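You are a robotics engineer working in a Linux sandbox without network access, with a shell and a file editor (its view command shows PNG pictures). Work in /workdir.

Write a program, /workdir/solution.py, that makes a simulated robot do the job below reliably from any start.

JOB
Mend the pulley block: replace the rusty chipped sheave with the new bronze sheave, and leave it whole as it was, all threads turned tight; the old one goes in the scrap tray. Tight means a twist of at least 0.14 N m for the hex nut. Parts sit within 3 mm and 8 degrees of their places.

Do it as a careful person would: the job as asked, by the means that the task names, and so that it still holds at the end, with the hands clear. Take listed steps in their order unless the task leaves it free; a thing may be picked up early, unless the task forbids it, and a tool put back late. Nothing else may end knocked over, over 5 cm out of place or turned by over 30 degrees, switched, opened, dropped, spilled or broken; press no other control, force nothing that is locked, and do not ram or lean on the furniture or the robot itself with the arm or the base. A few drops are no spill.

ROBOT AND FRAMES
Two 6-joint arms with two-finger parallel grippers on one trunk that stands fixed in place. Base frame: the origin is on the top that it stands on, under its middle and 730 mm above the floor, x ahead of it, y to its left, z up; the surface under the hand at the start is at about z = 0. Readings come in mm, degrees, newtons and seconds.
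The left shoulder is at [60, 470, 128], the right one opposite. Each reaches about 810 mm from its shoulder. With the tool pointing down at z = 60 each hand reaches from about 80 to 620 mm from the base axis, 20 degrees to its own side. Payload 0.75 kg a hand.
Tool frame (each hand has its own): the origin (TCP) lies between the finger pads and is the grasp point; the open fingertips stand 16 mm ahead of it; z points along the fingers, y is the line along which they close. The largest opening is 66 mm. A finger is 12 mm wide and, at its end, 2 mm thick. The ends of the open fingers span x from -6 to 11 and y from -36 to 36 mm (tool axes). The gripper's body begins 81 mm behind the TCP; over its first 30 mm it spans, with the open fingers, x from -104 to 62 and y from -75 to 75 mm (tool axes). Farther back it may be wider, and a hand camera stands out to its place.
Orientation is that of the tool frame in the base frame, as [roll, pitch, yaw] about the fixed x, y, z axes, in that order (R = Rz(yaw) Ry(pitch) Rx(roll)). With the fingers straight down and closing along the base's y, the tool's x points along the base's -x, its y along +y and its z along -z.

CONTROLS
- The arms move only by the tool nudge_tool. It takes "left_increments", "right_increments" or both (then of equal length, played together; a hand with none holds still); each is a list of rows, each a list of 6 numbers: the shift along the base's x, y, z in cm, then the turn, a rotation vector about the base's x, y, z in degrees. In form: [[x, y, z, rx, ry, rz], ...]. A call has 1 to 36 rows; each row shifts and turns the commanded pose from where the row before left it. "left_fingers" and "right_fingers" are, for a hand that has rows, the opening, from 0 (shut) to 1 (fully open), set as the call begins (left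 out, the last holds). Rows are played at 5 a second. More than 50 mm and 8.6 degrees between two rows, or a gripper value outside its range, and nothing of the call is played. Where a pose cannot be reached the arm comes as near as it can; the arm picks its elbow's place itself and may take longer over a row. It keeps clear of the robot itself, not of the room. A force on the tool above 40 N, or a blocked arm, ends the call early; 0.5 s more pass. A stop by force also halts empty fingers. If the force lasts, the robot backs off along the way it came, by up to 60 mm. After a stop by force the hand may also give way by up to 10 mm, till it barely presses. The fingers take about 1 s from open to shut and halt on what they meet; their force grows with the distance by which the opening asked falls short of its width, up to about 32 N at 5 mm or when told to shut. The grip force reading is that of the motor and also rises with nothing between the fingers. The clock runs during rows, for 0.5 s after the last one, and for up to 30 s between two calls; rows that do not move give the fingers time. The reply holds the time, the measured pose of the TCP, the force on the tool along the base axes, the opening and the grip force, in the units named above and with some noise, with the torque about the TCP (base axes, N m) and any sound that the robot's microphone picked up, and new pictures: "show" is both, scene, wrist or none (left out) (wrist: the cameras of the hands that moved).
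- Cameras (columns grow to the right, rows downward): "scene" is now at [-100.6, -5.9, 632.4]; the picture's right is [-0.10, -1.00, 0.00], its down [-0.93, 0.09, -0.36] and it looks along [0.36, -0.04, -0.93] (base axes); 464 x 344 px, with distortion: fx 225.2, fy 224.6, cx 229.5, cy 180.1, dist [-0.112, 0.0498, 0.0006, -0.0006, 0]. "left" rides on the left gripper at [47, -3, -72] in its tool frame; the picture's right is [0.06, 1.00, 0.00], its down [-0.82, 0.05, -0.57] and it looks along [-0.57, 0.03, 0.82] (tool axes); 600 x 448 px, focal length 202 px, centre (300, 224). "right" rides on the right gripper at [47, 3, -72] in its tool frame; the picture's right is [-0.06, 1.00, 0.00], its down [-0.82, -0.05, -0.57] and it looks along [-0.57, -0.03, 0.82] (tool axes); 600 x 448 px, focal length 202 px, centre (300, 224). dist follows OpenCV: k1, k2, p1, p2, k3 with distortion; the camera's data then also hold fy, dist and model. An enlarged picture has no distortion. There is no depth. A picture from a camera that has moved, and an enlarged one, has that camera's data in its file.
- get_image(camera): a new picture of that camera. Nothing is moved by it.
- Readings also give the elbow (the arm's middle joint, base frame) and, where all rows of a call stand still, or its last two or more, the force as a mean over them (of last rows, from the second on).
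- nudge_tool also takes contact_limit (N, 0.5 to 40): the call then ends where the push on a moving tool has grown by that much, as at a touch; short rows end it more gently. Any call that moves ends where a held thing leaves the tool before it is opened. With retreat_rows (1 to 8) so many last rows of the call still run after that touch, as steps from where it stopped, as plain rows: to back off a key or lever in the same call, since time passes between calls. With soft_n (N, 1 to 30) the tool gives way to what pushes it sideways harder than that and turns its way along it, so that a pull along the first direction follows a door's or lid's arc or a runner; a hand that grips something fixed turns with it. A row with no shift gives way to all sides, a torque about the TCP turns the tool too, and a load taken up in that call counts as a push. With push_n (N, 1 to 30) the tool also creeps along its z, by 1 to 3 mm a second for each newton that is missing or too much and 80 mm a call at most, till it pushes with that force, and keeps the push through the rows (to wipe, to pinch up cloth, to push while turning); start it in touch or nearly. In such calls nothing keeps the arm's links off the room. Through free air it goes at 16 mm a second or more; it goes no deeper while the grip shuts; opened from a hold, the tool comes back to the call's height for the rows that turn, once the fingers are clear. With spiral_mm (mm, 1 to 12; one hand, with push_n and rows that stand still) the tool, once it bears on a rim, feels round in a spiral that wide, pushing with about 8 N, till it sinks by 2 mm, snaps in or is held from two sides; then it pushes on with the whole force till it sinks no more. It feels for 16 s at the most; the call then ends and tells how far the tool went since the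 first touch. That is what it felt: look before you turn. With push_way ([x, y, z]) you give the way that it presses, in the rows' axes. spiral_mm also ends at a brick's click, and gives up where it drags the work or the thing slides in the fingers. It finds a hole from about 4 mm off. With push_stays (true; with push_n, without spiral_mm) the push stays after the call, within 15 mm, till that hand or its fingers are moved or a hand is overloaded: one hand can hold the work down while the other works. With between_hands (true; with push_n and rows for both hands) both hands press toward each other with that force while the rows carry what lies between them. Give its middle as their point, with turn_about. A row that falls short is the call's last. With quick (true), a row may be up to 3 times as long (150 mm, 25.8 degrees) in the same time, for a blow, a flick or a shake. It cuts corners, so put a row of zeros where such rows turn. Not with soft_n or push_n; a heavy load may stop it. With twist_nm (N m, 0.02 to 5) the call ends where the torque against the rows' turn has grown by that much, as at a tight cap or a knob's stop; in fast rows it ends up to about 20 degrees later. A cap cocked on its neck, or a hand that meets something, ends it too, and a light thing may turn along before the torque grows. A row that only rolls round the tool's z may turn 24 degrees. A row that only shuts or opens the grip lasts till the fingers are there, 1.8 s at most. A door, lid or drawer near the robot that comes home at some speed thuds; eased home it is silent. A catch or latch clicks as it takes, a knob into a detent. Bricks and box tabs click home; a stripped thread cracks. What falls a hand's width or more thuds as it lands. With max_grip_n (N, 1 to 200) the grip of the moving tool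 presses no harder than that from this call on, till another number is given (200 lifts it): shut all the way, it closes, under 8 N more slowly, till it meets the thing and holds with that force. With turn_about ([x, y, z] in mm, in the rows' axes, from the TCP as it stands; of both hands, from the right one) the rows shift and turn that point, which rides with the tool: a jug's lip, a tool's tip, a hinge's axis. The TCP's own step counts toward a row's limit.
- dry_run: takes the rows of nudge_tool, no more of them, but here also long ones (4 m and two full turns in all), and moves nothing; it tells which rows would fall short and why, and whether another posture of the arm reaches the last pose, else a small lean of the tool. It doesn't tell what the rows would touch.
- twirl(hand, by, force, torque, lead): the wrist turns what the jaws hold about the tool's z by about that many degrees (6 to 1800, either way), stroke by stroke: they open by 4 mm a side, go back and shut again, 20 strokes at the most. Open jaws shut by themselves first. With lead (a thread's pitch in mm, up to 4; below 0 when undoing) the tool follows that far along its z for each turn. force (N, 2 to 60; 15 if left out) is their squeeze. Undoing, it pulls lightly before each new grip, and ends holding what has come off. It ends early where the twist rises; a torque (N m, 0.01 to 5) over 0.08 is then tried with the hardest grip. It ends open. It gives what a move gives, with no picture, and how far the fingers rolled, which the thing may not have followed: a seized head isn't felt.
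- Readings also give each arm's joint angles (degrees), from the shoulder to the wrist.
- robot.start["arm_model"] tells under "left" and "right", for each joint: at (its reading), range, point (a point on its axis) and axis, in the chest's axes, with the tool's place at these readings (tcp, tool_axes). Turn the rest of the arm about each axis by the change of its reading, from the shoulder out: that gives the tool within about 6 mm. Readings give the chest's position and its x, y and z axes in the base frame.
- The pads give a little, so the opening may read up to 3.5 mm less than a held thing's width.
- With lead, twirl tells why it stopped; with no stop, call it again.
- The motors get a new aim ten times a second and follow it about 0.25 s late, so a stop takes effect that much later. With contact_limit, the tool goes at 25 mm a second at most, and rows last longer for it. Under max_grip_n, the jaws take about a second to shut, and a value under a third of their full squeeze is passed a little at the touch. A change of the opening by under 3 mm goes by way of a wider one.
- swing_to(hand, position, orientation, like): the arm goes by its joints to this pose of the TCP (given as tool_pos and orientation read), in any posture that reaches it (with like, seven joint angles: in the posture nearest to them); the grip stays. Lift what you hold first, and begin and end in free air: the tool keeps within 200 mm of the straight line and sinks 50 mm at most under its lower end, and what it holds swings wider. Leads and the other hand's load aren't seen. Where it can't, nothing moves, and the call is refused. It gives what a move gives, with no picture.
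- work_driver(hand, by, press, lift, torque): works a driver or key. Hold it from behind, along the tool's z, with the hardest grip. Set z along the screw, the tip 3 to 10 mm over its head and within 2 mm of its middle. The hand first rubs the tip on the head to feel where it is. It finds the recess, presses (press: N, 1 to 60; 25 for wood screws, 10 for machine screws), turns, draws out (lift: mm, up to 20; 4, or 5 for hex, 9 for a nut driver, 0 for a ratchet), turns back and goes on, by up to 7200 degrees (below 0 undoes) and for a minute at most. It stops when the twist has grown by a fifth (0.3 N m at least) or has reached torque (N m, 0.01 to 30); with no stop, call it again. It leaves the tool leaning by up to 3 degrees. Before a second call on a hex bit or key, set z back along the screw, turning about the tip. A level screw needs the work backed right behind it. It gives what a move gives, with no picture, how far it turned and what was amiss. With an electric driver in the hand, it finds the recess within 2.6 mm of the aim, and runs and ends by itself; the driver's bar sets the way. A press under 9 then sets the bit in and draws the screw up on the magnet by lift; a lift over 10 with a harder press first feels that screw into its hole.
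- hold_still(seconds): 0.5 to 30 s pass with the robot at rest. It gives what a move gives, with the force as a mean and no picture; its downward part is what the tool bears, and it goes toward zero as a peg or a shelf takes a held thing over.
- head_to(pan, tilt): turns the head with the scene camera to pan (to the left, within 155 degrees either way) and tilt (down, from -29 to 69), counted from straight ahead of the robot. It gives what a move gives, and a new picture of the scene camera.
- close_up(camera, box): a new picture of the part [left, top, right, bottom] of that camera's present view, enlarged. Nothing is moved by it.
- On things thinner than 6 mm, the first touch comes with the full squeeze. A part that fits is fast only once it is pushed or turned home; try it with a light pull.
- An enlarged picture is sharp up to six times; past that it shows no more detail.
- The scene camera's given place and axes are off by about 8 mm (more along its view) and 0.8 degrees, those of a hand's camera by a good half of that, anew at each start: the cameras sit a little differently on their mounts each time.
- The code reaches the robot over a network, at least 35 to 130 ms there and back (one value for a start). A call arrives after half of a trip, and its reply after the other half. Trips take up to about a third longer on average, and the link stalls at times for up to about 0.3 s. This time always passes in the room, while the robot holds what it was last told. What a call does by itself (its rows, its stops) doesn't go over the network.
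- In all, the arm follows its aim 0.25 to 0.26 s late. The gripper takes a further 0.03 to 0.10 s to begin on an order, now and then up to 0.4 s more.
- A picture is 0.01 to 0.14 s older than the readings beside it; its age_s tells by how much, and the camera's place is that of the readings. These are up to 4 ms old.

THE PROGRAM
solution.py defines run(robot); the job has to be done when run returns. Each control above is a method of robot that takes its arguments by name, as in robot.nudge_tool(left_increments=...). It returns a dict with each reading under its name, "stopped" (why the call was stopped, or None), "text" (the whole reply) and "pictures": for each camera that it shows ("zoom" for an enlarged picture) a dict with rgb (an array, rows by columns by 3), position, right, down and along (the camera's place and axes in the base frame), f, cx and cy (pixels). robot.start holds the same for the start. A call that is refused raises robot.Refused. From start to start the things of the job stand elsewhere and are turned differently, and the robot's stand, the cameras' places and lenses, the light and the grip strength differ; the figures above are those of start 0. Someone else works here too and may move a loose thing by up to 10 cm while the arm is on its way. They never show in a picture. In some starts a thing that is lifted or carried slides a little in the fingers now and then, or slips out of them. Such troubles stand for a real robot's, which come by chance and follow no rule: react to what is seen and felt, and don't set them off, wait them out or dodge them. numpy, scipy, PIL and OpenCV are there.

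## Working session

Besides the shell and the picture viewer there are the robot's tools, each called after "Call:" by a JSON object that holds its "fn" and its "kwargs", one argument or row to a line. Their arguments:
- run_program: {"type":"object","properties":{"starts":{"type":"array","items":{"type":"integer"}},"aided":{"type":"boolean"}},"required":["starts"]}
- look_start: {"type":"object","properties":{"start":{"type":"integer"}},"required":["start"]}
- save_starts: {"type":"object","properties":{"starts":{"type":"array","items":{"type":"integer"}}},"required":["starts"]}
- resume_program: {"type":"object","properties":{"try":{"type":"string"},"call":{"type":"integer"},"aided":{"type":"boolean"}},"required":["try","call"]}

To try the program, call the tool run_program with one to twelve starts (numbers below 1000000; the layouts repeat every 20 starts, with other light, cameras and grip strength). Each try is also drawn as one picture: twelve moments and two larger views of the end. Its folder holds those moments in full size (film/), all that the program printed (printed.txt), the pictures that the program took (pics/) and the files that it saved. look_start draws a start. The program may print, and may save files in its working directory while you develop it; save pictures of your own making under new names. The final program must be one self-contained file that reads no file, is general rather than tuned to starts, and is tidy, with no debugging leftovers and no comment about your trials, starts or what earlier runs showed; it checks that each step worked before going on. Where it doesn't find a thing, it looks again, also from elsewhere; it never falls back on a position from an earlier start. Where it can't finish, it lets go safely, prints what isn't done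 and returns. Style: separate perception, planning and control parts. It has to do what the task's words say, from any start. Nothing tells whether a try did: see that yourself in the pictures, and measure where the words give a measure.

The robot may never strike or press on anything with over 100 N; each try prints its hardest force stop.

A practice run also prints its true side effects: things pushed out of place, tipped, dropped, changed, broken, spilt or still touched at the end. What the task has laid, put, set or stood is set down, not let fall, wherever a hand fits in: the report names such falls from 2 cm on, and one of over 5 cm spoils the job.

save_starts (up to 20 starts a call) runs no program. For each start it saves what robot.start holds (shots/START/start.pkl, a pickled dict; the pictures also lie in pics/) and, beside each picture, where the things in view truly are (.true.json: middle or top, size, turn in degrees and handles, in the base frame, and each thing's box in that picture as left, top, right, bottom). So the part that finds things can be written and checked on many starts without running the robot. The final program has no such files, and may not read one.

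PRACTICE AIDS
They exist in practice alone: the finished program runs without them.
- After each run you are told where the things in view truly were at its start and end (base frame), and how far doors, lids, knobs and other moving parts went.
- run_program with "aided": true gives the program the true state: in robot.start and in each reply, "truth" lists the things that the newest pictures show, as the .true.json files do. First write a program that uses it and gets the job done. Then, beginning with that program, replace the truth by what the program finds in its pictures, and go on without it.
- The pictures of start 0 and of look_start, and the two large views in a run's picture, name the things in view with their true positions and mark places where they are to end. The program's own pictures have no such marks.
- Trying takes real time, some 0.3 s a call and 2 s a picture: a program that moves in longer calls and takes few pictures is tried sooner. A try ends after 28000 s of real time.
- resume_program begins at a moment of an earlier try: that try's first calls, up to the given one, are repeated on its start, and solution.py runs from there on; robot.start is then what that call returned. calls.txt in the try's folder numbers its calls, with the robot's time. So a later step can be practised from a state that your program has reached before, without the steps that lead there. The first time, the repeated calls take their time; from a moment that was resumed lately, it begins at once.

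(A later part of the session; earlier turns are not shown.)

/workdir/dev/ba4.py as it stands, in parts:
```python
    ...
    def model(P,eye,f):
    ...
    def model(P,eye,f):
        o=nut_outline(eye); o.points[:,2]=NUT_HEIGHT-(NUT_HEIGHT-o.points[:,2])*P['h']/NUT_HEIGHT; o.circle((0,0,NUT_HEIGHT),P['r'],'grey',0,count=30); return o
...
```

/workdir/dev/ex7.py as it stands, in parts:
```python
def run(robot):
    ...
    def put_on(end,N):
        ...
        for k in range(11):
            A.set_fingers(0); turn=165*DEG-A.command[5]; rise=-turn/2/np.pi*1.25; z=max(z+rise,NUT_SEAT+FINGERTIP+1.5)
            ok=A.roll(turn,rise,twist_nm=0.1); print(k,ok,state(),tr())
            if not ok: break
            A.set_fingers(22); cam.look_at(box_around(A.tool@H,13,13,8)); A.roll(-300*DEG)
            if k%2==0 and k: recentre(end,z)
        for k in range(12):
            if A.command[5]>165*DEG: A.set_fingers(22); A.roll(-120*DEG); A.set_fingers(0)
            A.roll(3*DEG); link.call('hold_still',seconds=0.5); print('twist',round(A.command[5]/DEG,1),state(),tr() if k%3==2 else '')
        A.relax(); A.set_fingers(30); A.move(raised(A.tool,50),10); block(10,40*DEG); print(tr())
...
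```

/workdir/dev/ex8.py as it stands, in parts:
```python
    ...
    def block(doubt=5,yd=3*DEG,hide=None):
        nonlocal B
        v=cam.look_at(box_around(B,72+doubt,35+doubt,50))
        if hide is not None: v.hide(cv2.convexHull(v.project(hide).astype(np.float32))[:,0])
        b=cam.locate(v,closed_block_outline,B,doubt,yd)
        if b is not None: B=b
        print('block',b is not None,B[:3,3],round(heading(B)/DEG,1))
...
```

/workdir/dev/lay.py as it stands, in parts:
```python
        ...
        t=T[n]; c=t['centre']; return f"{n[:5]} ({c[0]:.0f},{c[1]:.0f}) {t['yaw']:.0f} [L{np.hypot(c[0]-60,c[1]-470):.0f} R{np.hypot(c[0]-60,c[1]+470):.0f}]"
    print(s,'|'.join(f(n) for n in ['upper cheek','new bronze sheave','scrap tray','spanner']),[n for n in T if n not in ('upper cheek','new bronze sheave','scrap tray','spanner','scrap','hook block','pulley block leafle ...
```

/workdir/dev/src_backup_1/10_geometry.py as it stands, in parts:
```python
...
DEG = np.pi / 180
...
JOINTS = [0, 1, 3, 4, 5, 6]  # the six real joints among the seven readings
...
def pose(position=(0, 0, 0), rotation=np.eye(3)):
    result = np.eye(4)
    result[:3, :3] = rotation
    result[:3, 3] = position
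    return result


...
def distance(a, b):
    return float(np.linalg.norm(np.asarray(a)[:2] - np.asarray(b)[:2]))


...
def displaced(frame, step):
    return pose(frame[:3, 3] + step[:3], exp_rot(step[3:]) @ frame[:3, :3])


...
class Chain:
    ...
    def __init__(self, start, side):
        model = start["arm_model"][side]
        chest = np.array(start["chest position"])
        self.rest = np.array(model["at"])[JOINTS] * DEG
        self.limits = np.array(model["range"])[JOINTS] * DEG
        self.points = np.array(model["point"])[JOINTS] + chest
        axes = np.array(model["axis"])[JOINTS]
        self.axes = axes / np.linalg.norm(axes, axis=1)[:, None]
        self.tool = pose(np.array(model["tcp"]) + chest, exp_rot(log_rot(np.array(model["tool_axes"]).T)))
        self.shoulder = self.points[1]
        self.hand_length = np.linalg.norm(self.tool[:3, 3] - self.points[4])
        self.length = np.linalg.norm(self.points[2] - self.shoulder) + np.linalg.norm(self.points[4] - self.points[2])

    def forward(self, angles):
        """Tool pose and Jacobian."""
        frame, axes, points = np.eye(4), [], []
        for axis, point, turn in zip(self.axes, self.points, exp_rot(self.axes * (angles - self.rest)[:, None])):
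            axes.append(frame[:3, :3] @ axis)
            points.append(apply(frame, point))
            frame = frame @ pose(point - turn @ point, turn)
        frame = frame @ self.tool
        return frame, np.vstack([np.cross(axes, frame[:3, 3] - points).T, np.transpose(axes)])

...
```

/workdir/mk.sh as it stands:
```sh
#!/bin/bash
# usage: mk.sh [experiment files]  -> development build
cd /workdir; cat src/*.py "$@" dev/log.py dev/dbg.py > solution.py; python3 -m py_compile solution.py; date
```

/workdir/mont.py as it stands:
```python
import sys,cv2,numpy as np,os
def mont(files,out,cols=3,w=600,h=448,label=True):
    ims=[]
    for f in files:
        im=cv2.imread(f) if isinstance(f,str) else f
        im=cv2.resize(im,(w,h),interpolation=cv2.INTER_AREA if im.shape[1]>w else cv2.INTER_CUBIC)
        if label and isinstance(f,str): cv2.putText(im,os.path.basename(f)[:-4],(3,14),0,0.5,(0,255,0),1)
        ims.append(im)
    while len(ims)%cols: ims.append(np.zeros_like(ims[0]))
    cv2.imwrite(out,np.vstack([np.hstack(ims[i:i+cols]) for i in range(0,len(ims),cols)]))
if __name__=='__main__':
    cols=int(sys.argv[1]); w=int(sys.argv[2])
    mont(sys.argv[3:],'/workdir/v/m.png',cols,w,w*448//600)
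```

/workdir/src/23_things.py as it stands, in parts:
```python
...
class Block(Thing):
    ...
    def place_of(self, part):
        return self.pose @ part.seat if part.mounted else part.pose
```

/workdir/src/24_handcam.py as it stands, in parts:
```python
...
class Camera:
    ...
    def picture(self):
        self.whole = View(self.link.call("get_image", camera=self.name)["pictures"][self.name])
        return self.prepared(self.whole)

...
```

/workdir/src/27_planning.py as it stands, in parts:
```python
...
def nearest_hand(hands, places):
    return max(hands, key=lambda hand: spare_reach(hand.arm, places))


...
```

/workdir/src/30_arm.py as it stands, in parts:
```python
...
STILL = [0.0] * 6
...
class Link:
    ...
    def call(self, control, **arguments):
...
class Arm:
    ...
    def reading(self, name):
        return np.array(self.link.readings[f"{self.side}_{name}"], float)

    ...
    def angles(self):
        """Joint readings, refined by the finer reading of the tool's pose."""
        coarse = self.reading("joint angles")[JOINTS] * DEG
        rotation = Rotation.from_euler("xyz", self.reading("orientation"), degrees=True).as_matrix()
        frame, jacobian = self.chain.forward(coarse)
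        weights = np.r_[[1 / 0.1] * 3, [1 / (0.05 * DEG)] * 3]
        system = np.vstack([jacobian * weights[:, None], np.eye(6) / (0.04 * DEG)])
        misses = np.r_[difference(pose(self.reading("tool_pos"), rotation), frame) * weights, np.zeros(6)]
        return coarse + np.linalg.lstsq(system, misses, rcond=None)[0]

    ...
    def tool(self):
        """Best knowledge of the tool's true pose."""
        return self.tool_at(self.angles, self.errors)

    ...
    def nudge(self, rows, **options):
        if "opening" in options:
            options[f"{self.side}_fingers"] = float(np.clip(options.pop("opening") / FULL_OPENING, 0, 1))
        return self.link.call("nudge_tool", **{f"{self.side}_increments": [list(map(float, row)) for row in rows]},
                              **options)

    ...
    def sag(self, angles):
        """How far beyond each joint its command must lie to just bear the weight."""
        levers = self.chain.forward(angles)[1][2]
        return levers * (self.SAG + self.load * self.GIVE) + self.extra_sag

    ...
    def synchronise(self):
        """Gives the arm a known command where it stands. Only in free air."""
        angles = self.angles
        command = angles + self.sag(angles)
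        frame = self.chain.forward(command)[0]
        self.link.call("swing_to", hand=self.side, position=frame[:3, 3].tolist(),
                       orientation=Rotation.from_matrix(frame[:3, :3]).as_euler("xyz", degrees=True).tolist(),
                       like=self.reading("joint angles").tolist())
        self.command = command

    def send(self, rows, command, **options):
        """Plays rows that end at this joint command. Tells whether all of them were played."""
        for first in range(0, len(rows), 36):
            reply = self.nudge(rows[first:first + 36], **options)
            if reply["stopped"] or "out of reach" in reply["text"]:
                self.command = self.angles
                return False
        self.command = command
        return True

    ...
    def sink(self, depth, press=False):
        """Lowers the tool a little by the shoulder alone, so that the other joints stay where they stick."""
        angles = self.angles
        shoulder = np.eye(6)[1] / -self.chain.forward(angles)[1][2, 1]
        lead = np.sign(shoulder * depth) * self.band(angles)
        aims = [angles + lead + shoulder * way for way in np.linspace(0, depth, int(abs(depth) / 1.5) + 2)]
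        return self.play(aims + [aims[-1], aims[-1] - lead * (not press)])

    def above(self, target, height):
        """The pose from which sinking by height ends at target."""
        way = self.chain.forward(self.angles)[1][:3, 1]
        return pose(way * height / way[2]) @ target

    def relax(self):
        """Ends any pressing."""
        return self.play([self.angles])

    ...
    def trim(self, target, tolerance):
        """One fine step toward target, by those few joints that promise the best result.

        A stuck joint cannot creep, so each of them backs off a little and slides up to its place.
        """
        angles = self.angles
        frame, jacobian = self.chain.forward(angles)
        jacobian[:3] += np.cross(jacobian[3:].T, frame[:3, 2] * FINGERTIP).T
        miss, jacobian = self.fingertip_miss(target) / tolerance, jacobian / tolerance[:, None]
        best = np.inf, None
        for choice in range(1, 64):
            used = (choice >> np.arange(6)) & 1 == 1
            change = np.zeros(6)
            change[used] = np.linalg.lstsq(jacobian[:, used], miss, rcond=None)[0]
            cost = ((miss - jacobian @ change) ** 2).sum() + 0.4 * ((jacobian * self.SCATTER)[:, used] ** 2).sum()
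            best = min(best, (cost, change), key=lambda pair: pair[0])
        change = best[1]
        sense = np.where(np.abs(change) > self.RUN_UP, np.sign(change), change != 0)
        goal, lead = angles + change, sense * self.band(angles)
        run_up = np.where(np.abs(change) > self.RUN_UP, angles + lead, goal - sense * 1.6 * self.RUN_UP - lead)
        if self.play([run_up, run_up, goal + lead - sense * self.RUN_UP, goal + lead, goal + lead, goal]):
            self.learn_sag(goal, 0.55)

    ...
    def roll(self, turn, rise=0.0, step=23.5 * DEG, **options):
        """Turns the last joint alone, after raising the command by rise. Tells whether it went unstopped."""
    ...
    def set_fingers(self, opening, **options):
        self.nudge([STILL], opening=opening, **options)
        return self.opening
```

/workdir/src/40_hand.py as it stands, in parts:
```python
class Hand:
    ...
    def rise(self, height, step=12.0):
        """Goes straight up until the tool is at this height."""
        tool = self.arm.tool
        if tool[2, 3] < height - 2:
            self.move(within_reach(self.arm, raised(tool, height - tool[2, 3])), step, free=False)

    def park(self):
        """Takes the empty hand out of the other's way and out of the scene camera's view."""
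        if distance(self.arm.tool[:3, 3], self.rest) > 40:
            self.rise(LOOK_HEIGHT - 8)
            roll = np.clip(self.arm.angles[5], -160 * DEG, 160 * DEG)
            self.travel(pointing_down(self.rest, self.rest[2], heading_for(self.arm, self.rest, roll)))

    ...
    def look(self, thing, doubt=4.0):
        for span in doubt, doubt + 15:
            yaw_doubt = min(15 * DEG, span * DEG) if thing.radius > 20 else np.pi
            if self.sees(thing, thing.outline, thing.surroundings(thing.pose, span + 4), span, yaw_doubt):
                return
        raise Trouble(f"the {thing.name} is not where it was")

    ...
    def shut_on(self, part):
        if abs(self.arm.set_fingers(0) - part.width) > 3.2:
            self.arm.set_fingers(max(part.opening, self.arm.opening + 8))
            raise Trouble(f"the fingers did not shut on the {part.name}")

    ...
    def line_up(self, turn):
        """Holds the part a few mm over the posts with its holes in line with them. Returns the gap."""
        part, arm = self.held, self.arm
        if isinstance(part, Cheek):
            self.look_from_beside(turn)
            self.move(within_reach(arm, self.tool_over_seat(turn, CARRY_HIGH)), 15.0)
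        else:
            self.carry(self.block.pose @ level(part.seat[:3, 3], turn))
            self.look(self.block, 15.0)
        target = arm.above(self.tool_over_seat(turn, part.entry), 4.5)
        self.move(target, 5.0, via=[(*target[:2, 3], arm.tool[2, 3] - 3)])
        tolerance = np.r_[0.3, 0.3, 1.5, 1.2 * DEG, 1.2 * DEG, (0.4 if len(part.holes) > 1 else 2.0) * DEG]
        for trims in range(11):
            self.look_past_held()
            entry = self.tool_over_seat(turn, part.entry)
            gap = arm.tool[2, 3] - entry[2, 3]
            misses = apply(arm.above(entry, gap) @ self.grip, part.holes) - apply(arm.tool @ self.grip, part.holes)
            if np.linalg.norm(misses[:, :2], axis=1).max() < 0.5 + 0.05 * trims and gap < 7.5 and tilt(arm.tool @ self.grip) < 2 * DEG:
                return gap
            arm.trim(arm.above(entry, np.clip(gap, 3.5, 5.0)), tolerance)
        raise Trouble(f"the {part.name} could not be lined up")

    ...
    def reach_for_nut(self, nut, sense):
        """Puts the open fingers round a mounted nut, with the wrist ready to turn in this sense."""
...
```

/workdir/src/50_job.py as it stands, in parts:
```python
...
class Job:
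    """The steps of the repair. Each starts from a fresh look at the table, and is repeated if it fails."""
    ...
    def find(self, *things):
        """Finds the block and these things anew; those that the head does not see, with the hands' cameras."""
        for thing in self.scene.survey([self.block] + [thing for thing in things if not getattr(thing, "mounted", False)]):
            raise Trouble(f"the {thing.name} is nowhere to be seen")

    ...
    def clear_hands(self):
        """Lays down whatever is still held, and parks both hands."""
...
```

```bash
cd /workdir; cat > dev/ed.py <<'E'
def sub(f,a,b,n=1):
    f='/workdir/'+f; s=open(f).read(); assert s.count(a)>=1,(f,a); open(f,'w').write(s.replace(a,b) if n==0 else s.replace(a,b,n))
def cut(f,a,b,new):
    f='/workdir/'+f; s=open(f).read(); i=s.index(a); j=s.index(b,i+1) if b else len(s); open(f,'w').write(s[:i]+new+s[j:])
E
PYTHONPATH=$PYTHONPATH:dev python3 - <<'E'
from ed import *
f='src/10_geometry.py'
sub(f,'''        self.rest = np.array(model["at"])[JOINTS] * DEG
''','''        axes, tool_axes = np.array(model["axis"])[JOINTS], np.array(model["tool_axes"])
        self.senses = np.r_[np.ones(5), np.sign(axes[5] @ tool_axes[2])]  # the last joint counts about the tool's z
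        self.rest = self.angles_of(model["at"])
''')
sub(f,'''        axes = np.array(model["axis"])[JOINTS]
        self.axes = axes / np.linalg.norm(axes, axis=1)[:, None]
''','''        self.axes = axes * (self.senses / np.linalg.norm(axes, axis=1))[:, None]
''')
sub(f,'np.array(model["tool_axes"]).T','tool_axes.T')
sub(f,'''    def forward(self''','''    def angles_of(self, readings):
        return np.array(readings)[JOINTS] * self.senses * DEG

    def forward(self''')
f='src/30_arm.py'
sub(f,'self.reading("joint angles")[JOINTS] * DEG','self.chain.angles_of(self.reading("joint angles"))')
sub(f,'''                self.command = self.angles
                return False''','''                self.synchronise()
                return False''')
sub(f,'''        """Gives the arm a known command where it stands. Only in free air."""
        angles = self.angles
        command = angles + self.sag(angles)
        frame = self.chain.forward(command)[0]''','''        """Gives the arm a known command where it stands."""
        angles = self.angles
        self.command = angles + self.sag(angles)
        frame = self.chain.forward(self.command)[0]''')
sub(f,'''                       like=self.reading("joint angles").tolist())
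        self.command = command
''','''                       like=self.reading("joint angles").tolist())
''')
sub(f,'''        way = self.chain.forward(self.angles)[1][:3, 1]
        return pose(way * height / way[2]) @ target''','''        way = self.chain.forward(self.angles)[1][:, 1]
        return displaced(target, way * height / way[2])''')
sub(f,'for choice in range(1, 64):','for choice in range(1 if np.hypot(*miss[3:5]) < 1 else 63, 64):')
f='src/40_hand.py'
sub(f,'1.5, 1.2 * DEG, 1.2 * DEG,','1.5, 1.3 * DEG, 1.3 * DEG,')
E
cat > dev/ex10.py <<'E'
def run(robot):
    job=Job(robot); link=job.link
    for h in job.hands: h.arm.synchronise()
    job.clear_hands(); job.find()
    T={t['name']:t for t in robot.start['truth']}
    hook=np.array(T['hook block']['centre'][:2])
    nut=min(job.scene.nuts,key=lambda n:distance(job.block.place_of(n)[:3,3],hook))
    H=nearest_hand(job.hands,[job.block.place_of(nut)[:3,3]]); A=H.arm
    def tr():
        ts=link.call('get_image',camera=A.side)['truth']; b=[t for t in ts if t['name']=='hook block'][0]
        n=sorted([t for t in ts if t['name']=='hex nut'],key=lambda t:distance(t['centre'],b['centre']))
        return b['yaw'],n[0]['yaw']-b['yaw'] if n else None
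    def st(tag,truth=True):
        a=A.twist; A.nudge([STILL]*4); b=A.twist; link.call('hold_still',seconds=0.6); c=A.twist
        print(tag,f"cmd {A.command[5]/DEG:.1f} defl {(A.command[5]-A.angles[5])/DEG:.2f} tw {a:.3f} {b:.3f} {c:.3f} w {A.opening} g {A.reading('grip_force')} Fz {A.reading('wrist_force')[2]} z {A.tool[2,3]:.1f}",tr() if truth else '')
    H.reach_for_nut(nut,-1); H.shut_on(nut); st('shut')
    for k in range(6): A.roll(-0.6*DEG); st('undo',k==5)
    A.roll(-50*DEG); st('undone')
    A.sink(10,press=True); st('press',False)
    A.roll(10*DEG); st('free',False)
    ok=A.roll(50*DEG,0,3*DEG,twist_nm=0.07); st(f'stop {ok}')
    A.roll(-15*DEG); A.sink(10,press=True); st('press')
    for k in range(14):
        A.roll(3*DEG); st('tight',k%2)
        if A.command[5]-A.angles[5]>1.9*DEG or A.opening>12.7: break
    st('end')
    for k in range(9): A.roll(-0.6*DEG); st('undo',k==8)
    A.relax(); A.set_fingers(30); H.rise(80); H.look(job.block); H.park()
E
./mk.sh dev/ex10.py
```

```text
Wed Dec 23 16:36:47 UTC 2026
```

Call:
{"fn": "run_program", "kwargs": {
  "starts": [5,3,12,9],
  "aided": true
}}

```text
start 5: the program ran to its end; ended at 166 s after 147 calls; force stops 0; side effects: none; picture: runs/012_start5/film.png
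truly, at the start (base frame, mm): hook block middle [173.0, 77.0, 26.0], turned -87.0 degrees; new bronze sheave middle [320.0, 94.0, 10.0], turned 106.0 degrees; upper cheek middle [169.0, 123.0, 35.0], turned -87.0 degrees; rusty chipped sheave middle [169.0, 123.0, 17.0], turned -87.0 degrees; scrap top [339.0, -123.0, 4.0], turned -124.0 degrees; scrap tray middle [339.0, -123.0, 13.0], turned -124.0 degrees; spanner middle [315.0, 274.0, 4.0], turned -4.0 degrees; pulley block leaflet middle [671.0, 131.0, 133.0], turned -98.0 degrees
truly, at the end (base frame, mm): hook block middle [174.0, 74.0, 26.0], turned -94.0 degrees; new bronze sheave middle [320.0, 94.0, 10.0], turned 106.0 degrees; upper cheek middle [175.0, 120.0, 35.0], turned -94.0 degrees; hex nut middle [178.0, 166.0, 44.0], turned -94.0 degrees; hex nut middle [172.0, 74.0, 44.0], turned -105.0 degrees; rusty chipped sheave middle [175.0, 120.0, 17.0], turned -94.0 degrees; scrap top [339.0, -123.0, 4.0], turned -124.0 degrees; spanner middle [315.0, 274.0, 4.0], turned -4.0 degrees; scrap tray middle [339.0, -123.0, 13.0], turned -124.0 degrees

start 3: the program ran to its end; ended at 167 s after 146 calls; force stops 0; side effects: none; picture: runs/012_start3/film.png
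truly, at the start (base frame, mm): hook block middle [218.0, -81.0, 26.0], turned -92.0 degrees; new bronze sheave middle [270.0, 229.0, 10.0], turned -125.0 degrees; upper cheek middle [218.0, -35.0, 35.0], turned -92.0 degrees; hex nut middle [220.0, 11.0, 44.0], turned -92.0 degrees; hex nut middle [216.0, -81.0, 44.0], turned -92.0 degrees; rusty chipped sheave middle [218.0, -35.0, 17.0], turned -92.0 degrees; scrap top [355.0, -228.0, 4.0], turned -82.0 degrees; spanner middle [340.0, 72.0, 4.0], turned 5.0 degrees; scrap tray middle [355.0, -228.0, 13.0], turned -82.0 degrees; pulley block leaflet middle [576.0, -107.0, 133.0], turned -81.0 degrees
truly, at the end (base frame, mm): hook block middle [219.0, -79.0, 26.0], turned -93.0 degrees; new bronze sheave middle [270.0, 229.0, 10.0], turned -125.0 degrees; upper cheek middle [220.0, -32.0, 35.0], turned -93.0 degrees; hex nut middle [217.0, -78.0, 44.0], turned -113.0 degrees; rusty chipped sheave middle [220.0, -32.0, 17.0], turned -93.0 degrees; scrap top [355.0, -228.0, 4.0], turned -82.0 degrees; scrap tray middle [355.0, -228.0, 13.0], turned -82.0 degrees; spanner middle [340.0, 72.0, 4.0], turned 5.0 degrees; pulley block leaflet middle [576.0, -107.0, 133.0], turned -81.0 degrees; hank of rope middle [670.0, 380.0, 44.0], turned -78.0 degrees

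start 12: the program ran to its end; ended at 183 s after 149 calls; force stops 0; side effects: none; picture: runs/012_start12/film.png
truly, at the start (base frame, mm): hook block middle [183.0, -25.0, 26.0], turned -59.0 degrees; new bronze sheave middle [283.0, 248.0, 10.0], turned 114.0 degrees; upper cheek middle [157.0, 14.0, 35.0], turned -59.0 degrees; scrap top [228.0, -217.0, 4.0], turned -88.0 degrees; scrap tray middle [228.0, -217.0, 13.0], turned -88.0 degrees; pulley block leaflet middle [535.0, -149.0, 133.0], turned -110.0 degrees; spanner middle [235.0, 160.0, 4.0], turned -1.0 degrees
truly, at the end (base frame, mm): hook block middle [183.0, -25.0, 26.0], turned -60.0 degrees; new bronze sheave middle [283.0, 248.0, 10.0], turned 114.0 degrees; upper cheek middle [158.0, 15.0, 35.0], turned -60.0 degrees; hex nut middle [181.0, -25.0, 44.0], turned -83.0 degrees; rusty chipped sheave middle [158.0, 15.0, 17.0], turned -60.0 degrees; scrap top [228.0, -217.0, 4.0], turned -88.0 degrees; scrap tray middle [228.0, -217.0, 13.0], turned -88.0 degrees; spanner middle [235.0, 160.0, 4.0], turned -1.0 degrees; pulley block leaflet middle [535.0, -149.0, 133.0], turned -110.0 degrees; hank of rope middle [670.0, 430.0, 44.0], turned -78.0 degrees

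start 9: the program ran to its end; ended at 165 s after 151 calls; force stops 0; side effects: none; picture: runs/012_start9/film.png
truly, at the start (base frame, mm): hook block middle [302.0, -101.0, 26.0], turned -72.0 degrees; new bronze sheave middle [110.0, 154.0, 10.0], turned -43.0 degrees; upper cheek middle [286.0, -57.0, 35.0], turned -72.0 degrees; hex nut middle [272.0, -13.0, 44.0], turned -72.0 degrees; hex nut middle [300.0, -101.0, 44.0], turned -72.0 degrees; scrap top [242.0, -312.0, 4.0], turned -82.0 degrees; spanner middle [258.0, 67.0, 4.0], turned -6.0 degrees; scrap tray middle [242.0, -312.0, 13.0], turned -82.0 degrees; pulley block leaflet middle [582.0, -132.0, 133.0], turned -75.0 degrees
truly, at the end (base frame, mm): hook block middle [304.0, -97.0, 26.0], turned -71.0 degrees; new bronze sheave middle [110.0, 154.0, 10.0], turned -43.0 degrees; upper cheek middle [287.0, -54.0, 35.0], turned -71.0 degrees; hex nut middle [273.0, -10.0, 44.0], turned -71.0 degrees; hex nut middle [302.0, -98.0, 44.0], turned -54.0 degrees; scrap top [242.0, -312.0, 4.0], turned -82.0 degrees; scrap tray middle [242.0, -312.0, 13.0], turned -82.0 degrees; spanner middle [258.0, 67.0, 4.0], turned -6.0 degrees; pulley block leaflet middle [582.0, -132.0, 133.0], turned -75.0 degrees; hank of rope middle [670.0, 330.0, 44.0], turned -78.0 degrees
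```

```bash
cd /workdir; for s in 5 3 12 9; do echo == $s; grep -v "fit \|trim\|look\|survey" runs/012_start$s/out.txt | tail -n +7| cut -c1-130; done
```

```text
== 5
shut cmd 103.2 defl 0.07 tw -0.030 0.029 0.010 w 12.1 g 31.6 Fz 0.2 z 59.0 (-87.0, 0.0)
undo cmd 102.6 defl -0.55 tw -0.080 -0.110 -0.080 w 12.1 g 31.1 Fz 0.9 z 59.0 
undo cmd 102.0 defl -0.42 tw -0.129 -0.048 -0.038 w 12.1 g 30.8 Fz 0.1 z 59.0 
undo cmd 101.4 defl -0.24 tw -0.088 -0.078 -0.019 w 12.1 g 31.0 Fz 1.8 z 59.0 
undo cmd 100.8 defl -0.06 tw -0.048 -0.058 -0.009 w 12.1 g 31.2 Fz 1.8 z 59.0 
undo cmd 100.2 defl -0.65 tw 0.011 -0.081 -0.082 w 12.1 g 30.8 Fz 0.1 z 59.0 
undo cmd 99.6 defl -0.51 tw -0.088 -0.049 -0.048 w 12.1 g 31.2 Fz 1.2 z 59.0 (-87.0, 3.0)
undone cmd 49.6 defl -0.51 tw -0.052 -0.042 -0.071 w 12.1 g 30.7 Fz 0.7 z 59.1 (-87.0, 53.0)
press cmd 50.2 defl 0.07 tw -0.001 -0.051 -0.011 w 12.1 g 30.7 Fz 14.8 z 58.6 
free cmd 60.2 defl 0.02 tw 0.001 -0.039 -0.009 w 12.1 g 31.7 Fz 15.5 z 58.3 
   [53] nudge_tool t=70.0: stopped in row 14 (left hand): the torque grew by the amount asked
stop False cmd 98.0 defl 0.27 tw 0.000 -0.010 0.040 w 12.1 g 30.9 Fz -1.6 z 57.5 (-87.0, 6.0)
press cmd 83.6 defl -0.09 tw 0.040 0.020 -0.030 w 12.1 g 30.7 Fz 15.6 z 57.0 (-87.0, 20.0)
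tight cmd 86.6 defl -0.19 tw 0.011 0.012 -0.009 w 12.1 g 30.9 Fz 20.5 z 56.7 
tight cmd 89.6 defl 0.68 tw 0.221 0.180 0.181 w 12.1 g 30.9 Fz 15.0 z 56.7 (-87.0, 14.0)
tight cmd 92.6 defl 0.40 tw 0.182 0.131 0.121 w 12.1 g 31.4 Fz 16.5 z 56.8 
tight cmd 95.6 defl 0.70 tw 0.160 0.130 0.100 w 12.1 g 31.2 Fz 16.1 z 56.7 (-87.0, 8.0)
tight cmd 98.6 defl 0.70 tw 0.181 0.162 0.151 w 12.1 g 30.9 Fz 17.3 z 56.8 
tight cmd 101.6 defl 0.60 tw 0.282 0.190 0.202 w 12.1 g 31.2 Fz 17.6 z 56.8 (-88.0, 4.0)
tight cmd 104.6 defl 0.69 tw 0.171 0.160 0.111 w 12.1 g 31.2 Fz 15.9 z 56.8 
tight cmd 107.6 defl 0.97 tw 0.310 0.219 0.150 w 12.1 g 31.7 Fz 13.6 z 56.7 (-88.0, -1.0)
tight cmd 110.6 defl 1.10 tw 0.291 0.230 0.210 w 12.1 g 31.1 Fz 17.2 z 56.8 
tight cmd 113.6 defl 0.71 tw 0.341 0.231 0.161 w 12.1 g 31.0 Fz 17.1 z 56.8 (-90.0, -4.0)
tight cmd 116.6 defl 0.68 tw 0.339 0.259 0.219 w 12.1 g 30.4 Fz 12.7 z 56.9 
tight cmd 119.6 defl 0.81 tw 0.302 0.251 0.192 w 12.1 g 31.6 Fz 16.3 z 57.0 (-92.0, -7.0)
tight cmd 122.6 defl 1.21 tw 0.280 0.220 0.240 w 12.1 g 30.9 Fz 14.1 z 56.9 
tight cmd 125.6 defl 1.10 tw 0.291 0.260 0.210 w 12.1 g 31.1 Fz 18.3 z 56.8 (-94.0, -11.0)
end cmd 125.6 defl 0.90 tw 0.210 0.220 0.170 w 12.1 g 31.0 Fz 16.5 z 56.9 (-94.0, -11.0)
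undo cmd 125.0 defl 0.23 tw 0.110 0.109 0.119 w 12.1 g 31.0 Fz 13.2 z 56.5 
undo cmd 124.4 defl -0.32 tw 0.070 -0.030 -0.011 w 12.1 g 31.2 Fz 14.1 z 56.6 
undo cmd 123.8 defl -0.70 tw -0.050 -0.030 -0.000 w 12.1 g 31.2 Fz 13.8 z 56.7 
undo cmd 123.2 defl -0.18 tw -0.090 -0.050 -0.050 w 12.1 g 31.0 Fz 13.9 z 56.6 
undo cmd 122.6 defl -0.30 tw -0.189 -0.079 -0.089 w 12.1 g 30.9 Fz 13.4 z 56.6 
undo cmd 122.0 defl -0.40 tw -0.190 -0.120 -0.090 w 12.1 g 31.5 Fz 14.2 z 56.6 
undo cmd 121.4 defl -0.50 tw -0.209 -0.120 -0.129 w 12.1 g 30.7 Fz 16.1 z 56.5 
undo cmd 120.8 defl -0.70 tw -0.189 -0.090 -0.110 w 12.1 g 30.9 Fz 14.0 z 56.6 
undo cmd 120.2 defl -0.51 tw -0.239 -0.180 -0.160 w 12.1 g 31.1 Fz 13.5 z 56.6 (-94.0, -11.0)
   [145] l move to [185.7  71.7  80. ] err [-0.1 -0.2 -1.6] [0.2 0.2 0. ] F [ 1.5 -0.5 -1.2] w 30.1 
   [147] l move to [300. 390. 220.] err [-1.2  0.5  0.3] [-0.   0.3  0.1] F [-0.4  0.3 -1.2] w 30.1 
cpu 4.5
== 3
shut cmd 132.4 defl -0.07 tw -0.010 0.060 0.020 w 11.9 g 32.7 Fz 0.9 z 58.4 (-92.0, 0.0)
undo cmd 131.8 defl -0.39 tw -0.100 -0.020 -0.050 w 11.9 g 32.7 Fz 0.0 z 58.4 
undo cmd 131.2 defl -0.29 tw -0.080 -0.020 -0.030 w 11.9 g 32.4 Fz 0.7 z 58.3 
undo cmd 130.6 defl -0.19 tw -0.090 -0.080 -0.070 w 11.9 g 33.5 Fz 1.2 z 58.3 
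undo cmd 130.0 defl -0.47 tw -0.100 -0.040 -0.079 w 11.9 g 32.7 Fz 0.7 z 58.3 
undo cmd 129.4 defl -0.59 tw -0.140 -0.100 -0.100 w 11.9 g 32.6 Fz -0.8 z 58.4 
undo cmd 128.8 defl -0.48 tw -0.071 -0.060 -0.031 w 11.9 g 33.1 Fz 3.6 z 58.3 (-92.0, 2.0)
undone cmd 78.8 defl -0.59 tw -0.059 -0.050 -0.090 w 11.9 g 33.2 Fz 0.0 z 58.4 (-92.0, 52.0)
press cmd 79.4 defl 0.07 tw 0.019 0.079 0.040 w 11.9 g 32.7 Fz 14.0 z 58.0 
free cmd 89.4 defl -0.01 tw 0.031 -0.020 0.000 w 11.9 g 33.0 Fz 17.4 z 57.8 
   [51] nudge_tool t=68.0: stopped in row 16 (right hand): the torque grew by the amount asked
stop False cmd 132.8 defl 0.06 tw 0.060 0.040 0.020 w 11.9 g 33.4 Fz -0.2 z 57.4 (-92.0, -1.0)
press cmd 118.2 defl 0.28 tw 0.030 -0.021 0.009 w 11.9 g 33.2 Fz 17.2 z 56.9 (-92.0, 14.0)
tight cmd 121.2 defl 0.27 tw 0.081 0.108 0.029 w 11.9 g 33.3 Fz 13.6 z 56.8 
tight cmd 124.2 defl 0.57 tw 0.051 0.069 0.108 w 11.9 g 32.9 Fz 15.7 z 56.9 (-92.0, 8.0)
tight cmd 127.2 defl 0.17 tw 0.131 0.120 0.069 w 11.9 g 32.6 Fz 19.8 z 56.8 
tight cmd 130.2 defl 0.68 tw 0.228 0.177 0.148 w 11.9 g 33.0 Fz 17.1 z 56.9 (-92.0, 3.0)
tight cmd 133.2 defl 0.77 tw 0.229 0.168 0.169 w 11.9 g 33.2 Fz 16.8 z 56.8 
tight cmd 136.2 defl 0.77 tw 0.238 0.188 0.169 w 11.9 g 32.9 Fz 14.6 z 56.9 (-92.0, -3.0)
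tight cmd 139.2 defl 0.90 tw 0.210 0.178 0.158 w 11.9 g 33.2 Fz 16.7 z 56.8 
tight cmd 142.2 defl 0.97 tw 0.278 0.217 0.188 w 12.2 g 33.0 Fz 16.7 z 56.8 (-93.0, -7.0)
tight cmd 145.2 defl 0.67 tw 0.259 0.179 0.190 w 12.2 g 33.2 Fz 12.5 z 56.8 
tight cmd 148.2 defl 0.57 tw 0.279 0.198 0.209 w 12.2 g 32.8 Fz 16.4 z 56.8 (-93.0, -11.0)
tight cmd 151.2 defl 0.46 tw 0.339 0.149 0.179 w 12.2 g 32.8 Fz 11.1 z 56.8 
tight cmd 154.2 defl 0.88 tw 0.320 0.220 0.199 w 12.2 g 33.6 Fz 13.9 z 56.8 (-93.0, -16.0)
tight cmd 157.2 defl 0.95 tw 0.349 0.259 0.199 w 12.2 g 32.7 Fz 15.2 z 56.8 
tight cmd 160.2 defl 0.85 tw 0.310 0.230 0.219 w 12.2 g 33.3 Fz 14.1 z 56.8 (-93.0, -20.0)
end cmd 160.2 defl 0.75 tw 0.219 0.178 0.179 w 12.2 g 32.9 Fz 14.7 z 56.9 (-93.0, -20.0)
undo cmd 159.6 defl 0.08 tw 0.120 0.089 0.149 w 12.2 g 33.0 Fz 12.5 z 56.9 
undo cmd 159.0 defl -0.31 tw 0.069 0.039 0.059 w 12.2 g 32.9 Fz 12.2 z 56.8 
undo cmd 158.4 defl 0.08 tw -0.002 0.059 0.079 w 12.2 g 33.4 Fz 15.2 z 56.8 
undo cmd 157.8 defl -0.30 tw -0.020 -0.031 0.010 w 12.2 g 33.2 Fz 13.8 z 56.7 
undo cmd 157.2 defl -0.11 tw -0.022 0.018 0.058 w 12.2 g 32.4 Fz 17.6 z 56.8 
undo cmd 156.6 defl -0.12 tw -0.011 -0.000 0.020 w 12.2 g 33.0 Fz 12.6 z 56.9 
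undo cmd 156.0 defl -0.11 tw -0.063 -0.022 0.027 w 12.2 g 32.9 Fz 20.0 z 56.8 
undo cmd 155.4 defl -0.23 tw -0.070 -0.042 0.018 w 12.2 g 32.5 Fz 20.9 z 56.8 
undo cmd 154.8 defl -0.42 tw -0.050 -0.051 0.010 w 12.2 g 33.3 Fz 14.9 z 56.8 (-93.0, -21.0)
   [143] r move to [210.  -77.4  80. ] err [ 0.4  1.7 -3.6] [0.  0.2 0.1] F [ 1.6  3.4 -1.1] w 30.2 
   [145] r move to [210.7 -75.4  80. ] err [0.7 1.6 0.3] [ 0.1 -0.  -0. ] F [ 0.7  2.6 -0.2] w 30.2 
   [146] r move to [ 300. -390.  220.] err [-1.2  1.  -2.8] [-0.2  0.2  0.3] F [-1.3 -0.3 -2.7] w 30.2 
cpu 4.5
== 12
shut cmd 104.4 defl -0.06 tw -0.030 0.010 -0.001 w 12.0 g 33.3 Fz 0.3 z 59.3 (-59.0, 0.0)
undo cmd 103.8 defl -0.57 tw -0.089 -0.020 -0.060 w 12.0 g 32.8 Fz 0.3 z 59.3 
undo cmd 103.2 defl -0.26 tw -0.100 -0.030 -0.060 w 12.0 g 33.3 Fz 0.1 z 59.4 
undo cmd 102.6 defl -0.28 tw -0.170 -0.080 -0.050 w 12.0 g 33.1 Fz 0.1 z 59.4 
undo cmd 102.0 defl -0.38 tw -0.140 -0.100 -0.070 w 12.0 g 33.1 Fz -0.2 z 59.4 
undo cmd 101.4 defl -0.45 tw -0.150 -0.120 -0.080 w 12.0 g 33.6 Fz 0.4 z 59.5 
undo cmd 100.8 defl -0.47 tw -0.090 -0.090 -0.090 w 12.0 g 33.0 Fz -0.2 z 59.5 (-59.0, 3.0)
undone cmd 50.8 defl -0.27 tw 0.010 0.000 0.010 w 12.0 g 33.4 Fz 0.3 z 59.6 (-59.0, 53.0)
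press cmd 51.0 defl -0.15 tw 0.029 0.039 0.050 w 12.0 g 33.0 Fz 10.6 z 59.5 
free cmd 61.0 defl 0.12 tw 0.010 0.060 -0.000 w 12.0 g 32.7 Fz 11.9 z 59.3 
   [55] nudge_tool t=78.6: stopped in row 16 (right hand): the torque grew by the amount asked
stop False cmd 105.6 defl 0.14 tw 0.019 -0.010 0.010 w 12.0 g 32.9 Fz 0.5 z 58.8 (-59.0, -1.0)
press cmd 91.4 defl 0.04 tw 0.019 -0.002 0.019 w 12.0 g 32.8 Fz 13.3 z 58.6 (-59.0, 13.0)
tight cmd 94.4 defl 0.09 tw 0.062 0.081 0.051 w 12.0 g 32.8 Fz 17.3 z 58.2 
tight cmd 97.4 defl -0.04 tw 0.070 0.019 -0.000 w 12.0 g 33.3 Fz 11.5 z 58.0 (-59.0, 8.0)
tight cmd 100.4 defl 0.15 tw 0.110 0.091 0.060 w 12.0 g 33.3 Fz 12.3 z 57.9 
tight cmd 103.4 defl 0.48 tw 0.111 0.111 0.072 w 12.0 g 33.3 Fz 12.9 z 57.7 (-59.0, 2.0)
tight cmd 106.4 defl 0.45 tw 0.191 0.141 0.151 w 12.0 g 32.9 Fz 13.8 z 57.5 
tight cmd 109.4 defl 0.45 tw 0.200 0.151 0.110 w 12.2 g 33.0 Fz 11.6 z 57.3 (-59.0, -3.0)
tight cmd 112.4 defl 0.45 tw 0.190 0.141 0.170 w 12.2 g 33.0 Fz 15.7 z 57.2 
tight cmd 115.4 defl 0.57 tw 0.288 0.178 0.169 w 12.2 g 32.7 Fz 9.2 z 57.1 (-59.0, -9.0)
tight cmd 118.4 defl 0.84 tw 0.341 0.191 0.182 w 12.2 g 33.8 Fz 11.9 z 57.1 
tight cmd 121.4 defl 0.66 tw 0.352 0.200 0.149 w 12.2 g 33.2 Fz 14.8 z 57.1 (-59.0, -14.0)
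tight cmd 124.4 defl 0.66 tw 0.302 0.231 0.201 w 12.2 g 32.8 Fz 15.3 z 57.1 
tight cmd 127.4 defl 0.66 tw 0.369 0.241 0.230 w 12.2 g 32.8 Fz 14.3 z 57.1 (-60.0, -18.0)
tight cmd 130.4 defl 1.09 tw 0.349 0.259 0.229 w 12.2 g 32.9 Fz 10.1 z 57.1 
tight cmd 133.4 defl 0.86 tw 0.339 0.229 0.178 w 12.2 g 33.1 Fz 11.1 z 57.1 (-60.0, -23.0)
end cmd 133.4 defl 0.76 tw 0.178 0.197 0.128 w 12.2 g 33.4 Fz 10.1 z 57.1 (-60.0, -23.0)
undo cmd 132.8 defl 0.07 tw 0.132 0.118 0.127 w 12.2 g 33.3 Fz 13.3 z 57.1 
undo cmd 132.2 defl -0.24 tw 0.037 0.040 0.048 w 12.2 g 33.3 Fz 11.7 z 57.1 
undo cmd 131.6 defl -0.33 tw -0.050 0.010 0.049 w 12.2 g 32.7 Fz 13.4 z 57.1 
undo cmd 131.0 defl -0.04 tw -0.063 0.047 0.059 w 12.2 g 33.1 Fz 12.3 z 57.1 
undo cmd 130.4 defl -0.33 tw -0.040 0.020 -0.011 w 12.2 g 32.8 Fz 12.6 z 57.1 
undo cmd 129.8 defl -0.05 tw -0.069 -0.054 0.029 w 12.2 g 33.0 Fz 13.8 z 57.1 
undo cmd 129.2 defl -0.33 tw -0.040 -0.010 0.011 w 12.0 g 32.5 Fz 13.2 z 57.1 
undo cmd 128.6 defl -0.53 tw -0.159 -0.139 -0.102 w 12.0 g 32.6 Fz 12.8 z 57.1 
undo cmd 128.0 defl -0.44 tw -0.153 -0.090 -0.100 w 12.0 g 33.0 Fz 12.6 z 57.1 (-60.0, -23.0)
   [147] r move to [175.7 -13.1  80. ] err [ 0.  -1.  -1.5] [-0.3  0.1 -0. ] F [-0.3  1.  -1.1] w 30.0 
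   [149] r move to [ 300. -390.  220.] err [-1.4 -1.6  0.1] [-0.   0.1  0.2] F [-1.2 -1.  -2.1] w 30.0 
cpu 4.6
== 9
shut cmd 99.9 defl 0.14 tw -0.001 0.019 0.019 w 11.9 g 33.2 Fz 2.4 z 56.9 (-72.0, 0.0)
undo cmd 99.3 defl -0.13 tw -0.089 0.001 -0.039 w 11.9 g 33.2 Fz 0.2 z 57.1 
undo cmd 98.7 defl -0.76 tw -0.080 -0.079 -0.009 w 11.9 g 32.8 Fz 0.2 z 57.1 
undo cmd 98.1 defl -0.76 tw -0.141 -0.101 -0.081 w 11.9 g 32.9 Fz 2.1 z 57.0 
undo cmd 97.5 defl -0.73 tw -0.110 -0.079 -0.060 w 11.9 g 32.8 Fz 0.1 z 57.1 
undo cmd 96.9 defl -0.56 tw -0.081 -0.071 -0.051 w 11.9 g 32.9 Fz 0.8 z 57.1 
undo cmd 96.3 defl -0.24 tw -0.087 -0.059 -0.049 w 11.9 g 33.0 Fz -2.1 z 57.1 (-72.0, 2.0)
undone cmd 46.3 defl -0.44 tw -0.000 -0.040 -0.030 w 11.9 g 33.3 Fz 0.5 z 57.2 (-72.0, 52.0)
press cmd 46.9 defl 0.07 tw 0.019 0.030 0.029 w 11.9 g 33.0 Fz 16.2 z 56.6 
free cmd 56.9 defl 0.47 tw 0.141 0.180 0.140 w 11.9 g 32.9 Fz 18.1 z 56.6 
   [56] nudge_tool t=69.1: stopped in row 3 (right hand): the torque grew by the amount asked
stop False cmd 58.3 defl -0.35 tw 0.031 -0.020 0.010 w 11.9 g 33.0 Fz 0.1 z 56.8 (-72.0, 41.0)
press cmd 44.0 defl -0.11 tw 0.020 0.070 0.091 w 11.9 g 33.1 Fz 16.1 z 56.6 (-72.0, 55.0)
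tight cmd 47.0 defl 0.76 tw 0.231 0.140 0.112 w 11.9 g 32.5 Fz 16.8 z 56.4 
tight cmd 50.0 defl 0.71 tw 0.211 0.161 0.142 w 11.9 g 33.2 Fz 17.6 z 56.4 (-72.0, 50.0)
tight cmd 53.0 defl 0.16 tw 0.183 0.072 0.120 w 11.9 g 33.1 Fz 19.4 z 56.5 
tight cmd 56.0 defl 0.50 tw 0.220 0.100 0.099 w 11.9 g 33.4 Fz 16.8 z 56.5 (-72.0, 44.0)
tight cmd 59.0 defl 0.42 tw 0.201 0.160 0.101 w 11.9 g 33.0 Fz 16.5 z 56.5 
tight cmd 62.0 defl 0.19 tw 0.139 0.121 0.099 w 11.9 g 33.3 Fz 16.3 z 56.5 (-72.0, 38.0)
tight cmd 65.0 defl 0.19 tw 0.093 0.102 0.103 w 11.9 g 33.1 Fz 19.9 z 56.5 
tight cmd 68.0 defl 0.19 tw 0.109 0.149 0.100 w 11.9 g 33.4 Fz 17.4 z 56.4 (-72.0, 32.0)
tight cmd 71.0 defl 0.41 tw 0.160 0.110 0.110 w 11.9 g 33.0 Fz 17.1 z 56.4 
tight cmd 74.0 defl 0.28 tw 0.103 0.073 0.082 w 11.9 g 33.2 Fz 17.1 z 56.5 (-72.0, 26.0)
tight cmd 77.0 defl 0.21 tw 0.180 0.100 0.120 w 11.9 g 32.9 Fz 15.0 z 56.5 
tight cmd 80.0 defl 0.39 tw 0.131 0.130 0.140 w 11.9 g 33.1 Fz 18.0 z 56.5 (-72.0, 20.0)
tight cmd 83.0 defl 0.27 tw 0.099 0.111 0.151 w 11.9 g 32.9 Fz 20.3 z 56.6 
tight cmd 86.0 defl 0.71 tw 0.170 0.130 0.141 w 11.9 g 32.9 Fz 21.8 z 56.6 (-72.0, 14.0)
end cmd 86.0 defl 0.68 tw 0.141 0.109 0.119 w 11.9 g 32.8 Fz 20.8 z 56.6 (-72.0, 14.0)
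undo cmd 85.4 defl 0.11 tw 0.012 0.000 0.050 w 11.9 g 32.9 Fz 12.8 z 56.6 
undo cmd 84.8 defl -0.39 tw -0.079 -0.039 -0.030 w 11.9 g 32.8 Fz 19.3 z 56.6 
undo cmd 84.2 defl -0.02 tw -0.061 -0.051 -0.051 w 11.9 g 33.0 Fz 16.9 z 56.6 
undo cmd 83.6 defl -0.30 tw -0.110 -0.030 -0.011 w 11.9 g 33.0 Fz 17.8 z 56.6 
undo cmd 83.0 defl -0.61 tw -0.129 -0.060 -0.010 w 11.9 g 32.9 Fz 18.1 z 56.6 
undo cmd 82.4 defl -0.40 tw -0.041 -0.011 -0.051 w 11.9 g 32.6 Fz 17.7 z 56.6 
undo cmd 81.8 defl -0.21 tw -0.061 -0.010 -0.040 w 11.9 g 32.9 Fz 16.8 z 56.6 
undo cmd 81.2 defl -0.61 tw -0.039 -0.069 -0.020 w 11.9 g 32.7 Fz 15.3 z 56.6 
undo cmd 80.6 defl -0.31 tw -0.061 -0.021 -0.011 w 11.9 g 33.1 Fz 18.7 z 56.6 (-71.0, 17.0)
   [148] r move to [304.  -88.5  80. ] err [-0.3 -1.  -2.3] [-0.4  0.1  0. ] F [-0.9 -3.1 -2.1] w 29.9 
   [150] r move to [303.6 -89.5  80. ] err [0.7 1.  0.4] [ 0.1 -0.2 -0. ] F [1.8 4.  0.9] w 29.9 
   [151] r move to [ 300. -390.  220.] err [1.6 0.8 1. ] [-0.1  0.1 -0.1] F [ 1.   0.1 -0.5] w 29.9 
cpu 4.5
```

```bash
cd /workdir; grep "^lift\|^stroke\|STEP\|entered" runs/011_start9/out.txt | cut -c1-60 | awk '/^lift/{printf "lift %.2f seen %.2f\n",$2,$3;next}{print}' | paste - - - | cut -c1-170; grep -h "^lift" runs/011_start12/out.txt runs/012*/out.txt| awk '{printf "%.2f/%.2f ",$2,$3}'; cd runs/011_start9; python3 ../../mont.py 6 320 $(ls fit_{006,151,176,179,226,232,255,258,260,264,273,275,285,292,299,320,335,366,384,399,406,424,471}_*jpg 2>/dev/null)
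```

```text
STEP take off the first nut 7.0	lift 0.00 seen -0.21	stroke True 0.04 58.4 88.4 -0.039 11.9
stroke True 0.92 59.2 -165.0 -0.028 11.9	lift 0.92 seen 0.89	stroke True 1.93 60.2 -165.1 0.03 11.9
stroke True 2.96 61.3 -165.0 -0.06 11.9	stroke True 4.0 62.3 -165.2 0.02 11.9	lift 4.00 seen 3.89
stroke True 4.93 63.1 -165.0 0.019 11.9	stroke True 5.97 64.5 -165.0 -0.06 11.9	stroke True 7.01 66.1 -165.0 -0.0 11.9
lift 7.01 seen 7.06	stroke True 7.2 65.5 -113.2 -0.059 11.9	STEP take off the second nut 109.5
lift 0.00 seen -0.15	stroke True 0.04 58.8 96.1 -0.071 11.9	stroke True 0.95 59.6 -165.3 -0.04 11.9
lift 0.95 seen 0.70	stroke True 1.73 60.8 -165.5 -0.06 11.9	stroke True 2.77 62.4 -165.2 -0.04 11.9
stroke True 3.81 63.6 -165.2 -0.03 11.9	lift 3.81 seen 3.90	stroke True 4.94 62.2 -165.3 0.0 11.9
stroke True 5.98 63.9 -165.4 -0.05 11.9	stroke True 7.02 65.5 -165.4 -0.039 11.9	lift 7.02 seen 6.84
stroke True 7.2 66.4 -105.9 0.01 11.9	STEP take off the upper cheek 213.2	STEP put the rusty sheave in the scrap tray 241.5
STEP put on the bronze sheave 275.4	STEP put on the bronze sheave 289.2	entered 6.436776752296794
STEP put on the upper cheek 363.7	entered 6.350354345697525	STEP screw the first nut tight 405.4
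entered 1.8973359065970925	stroke True 6.14 66.4 165.1 -0.002 11.9	lift 6.14 seen 7.10
stroke True 6.06 64.4 164.9 0.022 11.9	stroke True 5.02 64.0 165.0 0.024 11.9	stroke True 3.99 63.5 165.1 0.028 11.9
lift 3.99 seen 3.96	stroke True 2.92 60.0 165.1 0.025 11.9	stroke True 1.88 59.1 165.2 0.008 12.2
lift 1.88 seen 1.75	stroke True 0.71 58.4 165.4 0.028 12.2	lift 0.71 seen 0.62
stroke False 0.4 59.1 -70.1 -0.141 11.9	lift 0.40 seen 0.47	lift 0.47 seen 0.69
STEP screw the second nut tight 551.1	entered 2.492411779557159	stroke True 6.27 66.2 164.7 0.018 11.9
lift 6.27 seen 6.23	stroke True 5.19 63.8 164.3 0.047 12.2	stroke True 4.15 60.4 164.5 0.024 12.2
stroke True 3.11 59.4 164.2 0.029 12.2	lift 3.11 seen 3.15	stroke True 2.11 62.0 164.6 0.019 11.9
lift 2.11 seen 2.17	stroke True 1.13 60.1 164.0 0.047 12.2	lift 1.13 seen 1.15
stroke True 0.69 58.1 -4.6 0.007 11.9	stroke True 0.11 59.6 164.5 0.037 11.9	lift 0.11 seen -0.01
stroke False -0.36 58.7 -30.6 -0.063 11.9	lift -0.36 seen -0.38	lift 0.00 seen -0.34
0.00/-0.20 0.94/0.85 3.97/4.03 7.15/7.08 0.00/-0.11 0.26/-0.05 0.19/-0.16 0.24/-0.12 0.21/-0.13 0.00/-0.19 0.00/-0.05 0.00/0.27 0.00/-0.25 
```

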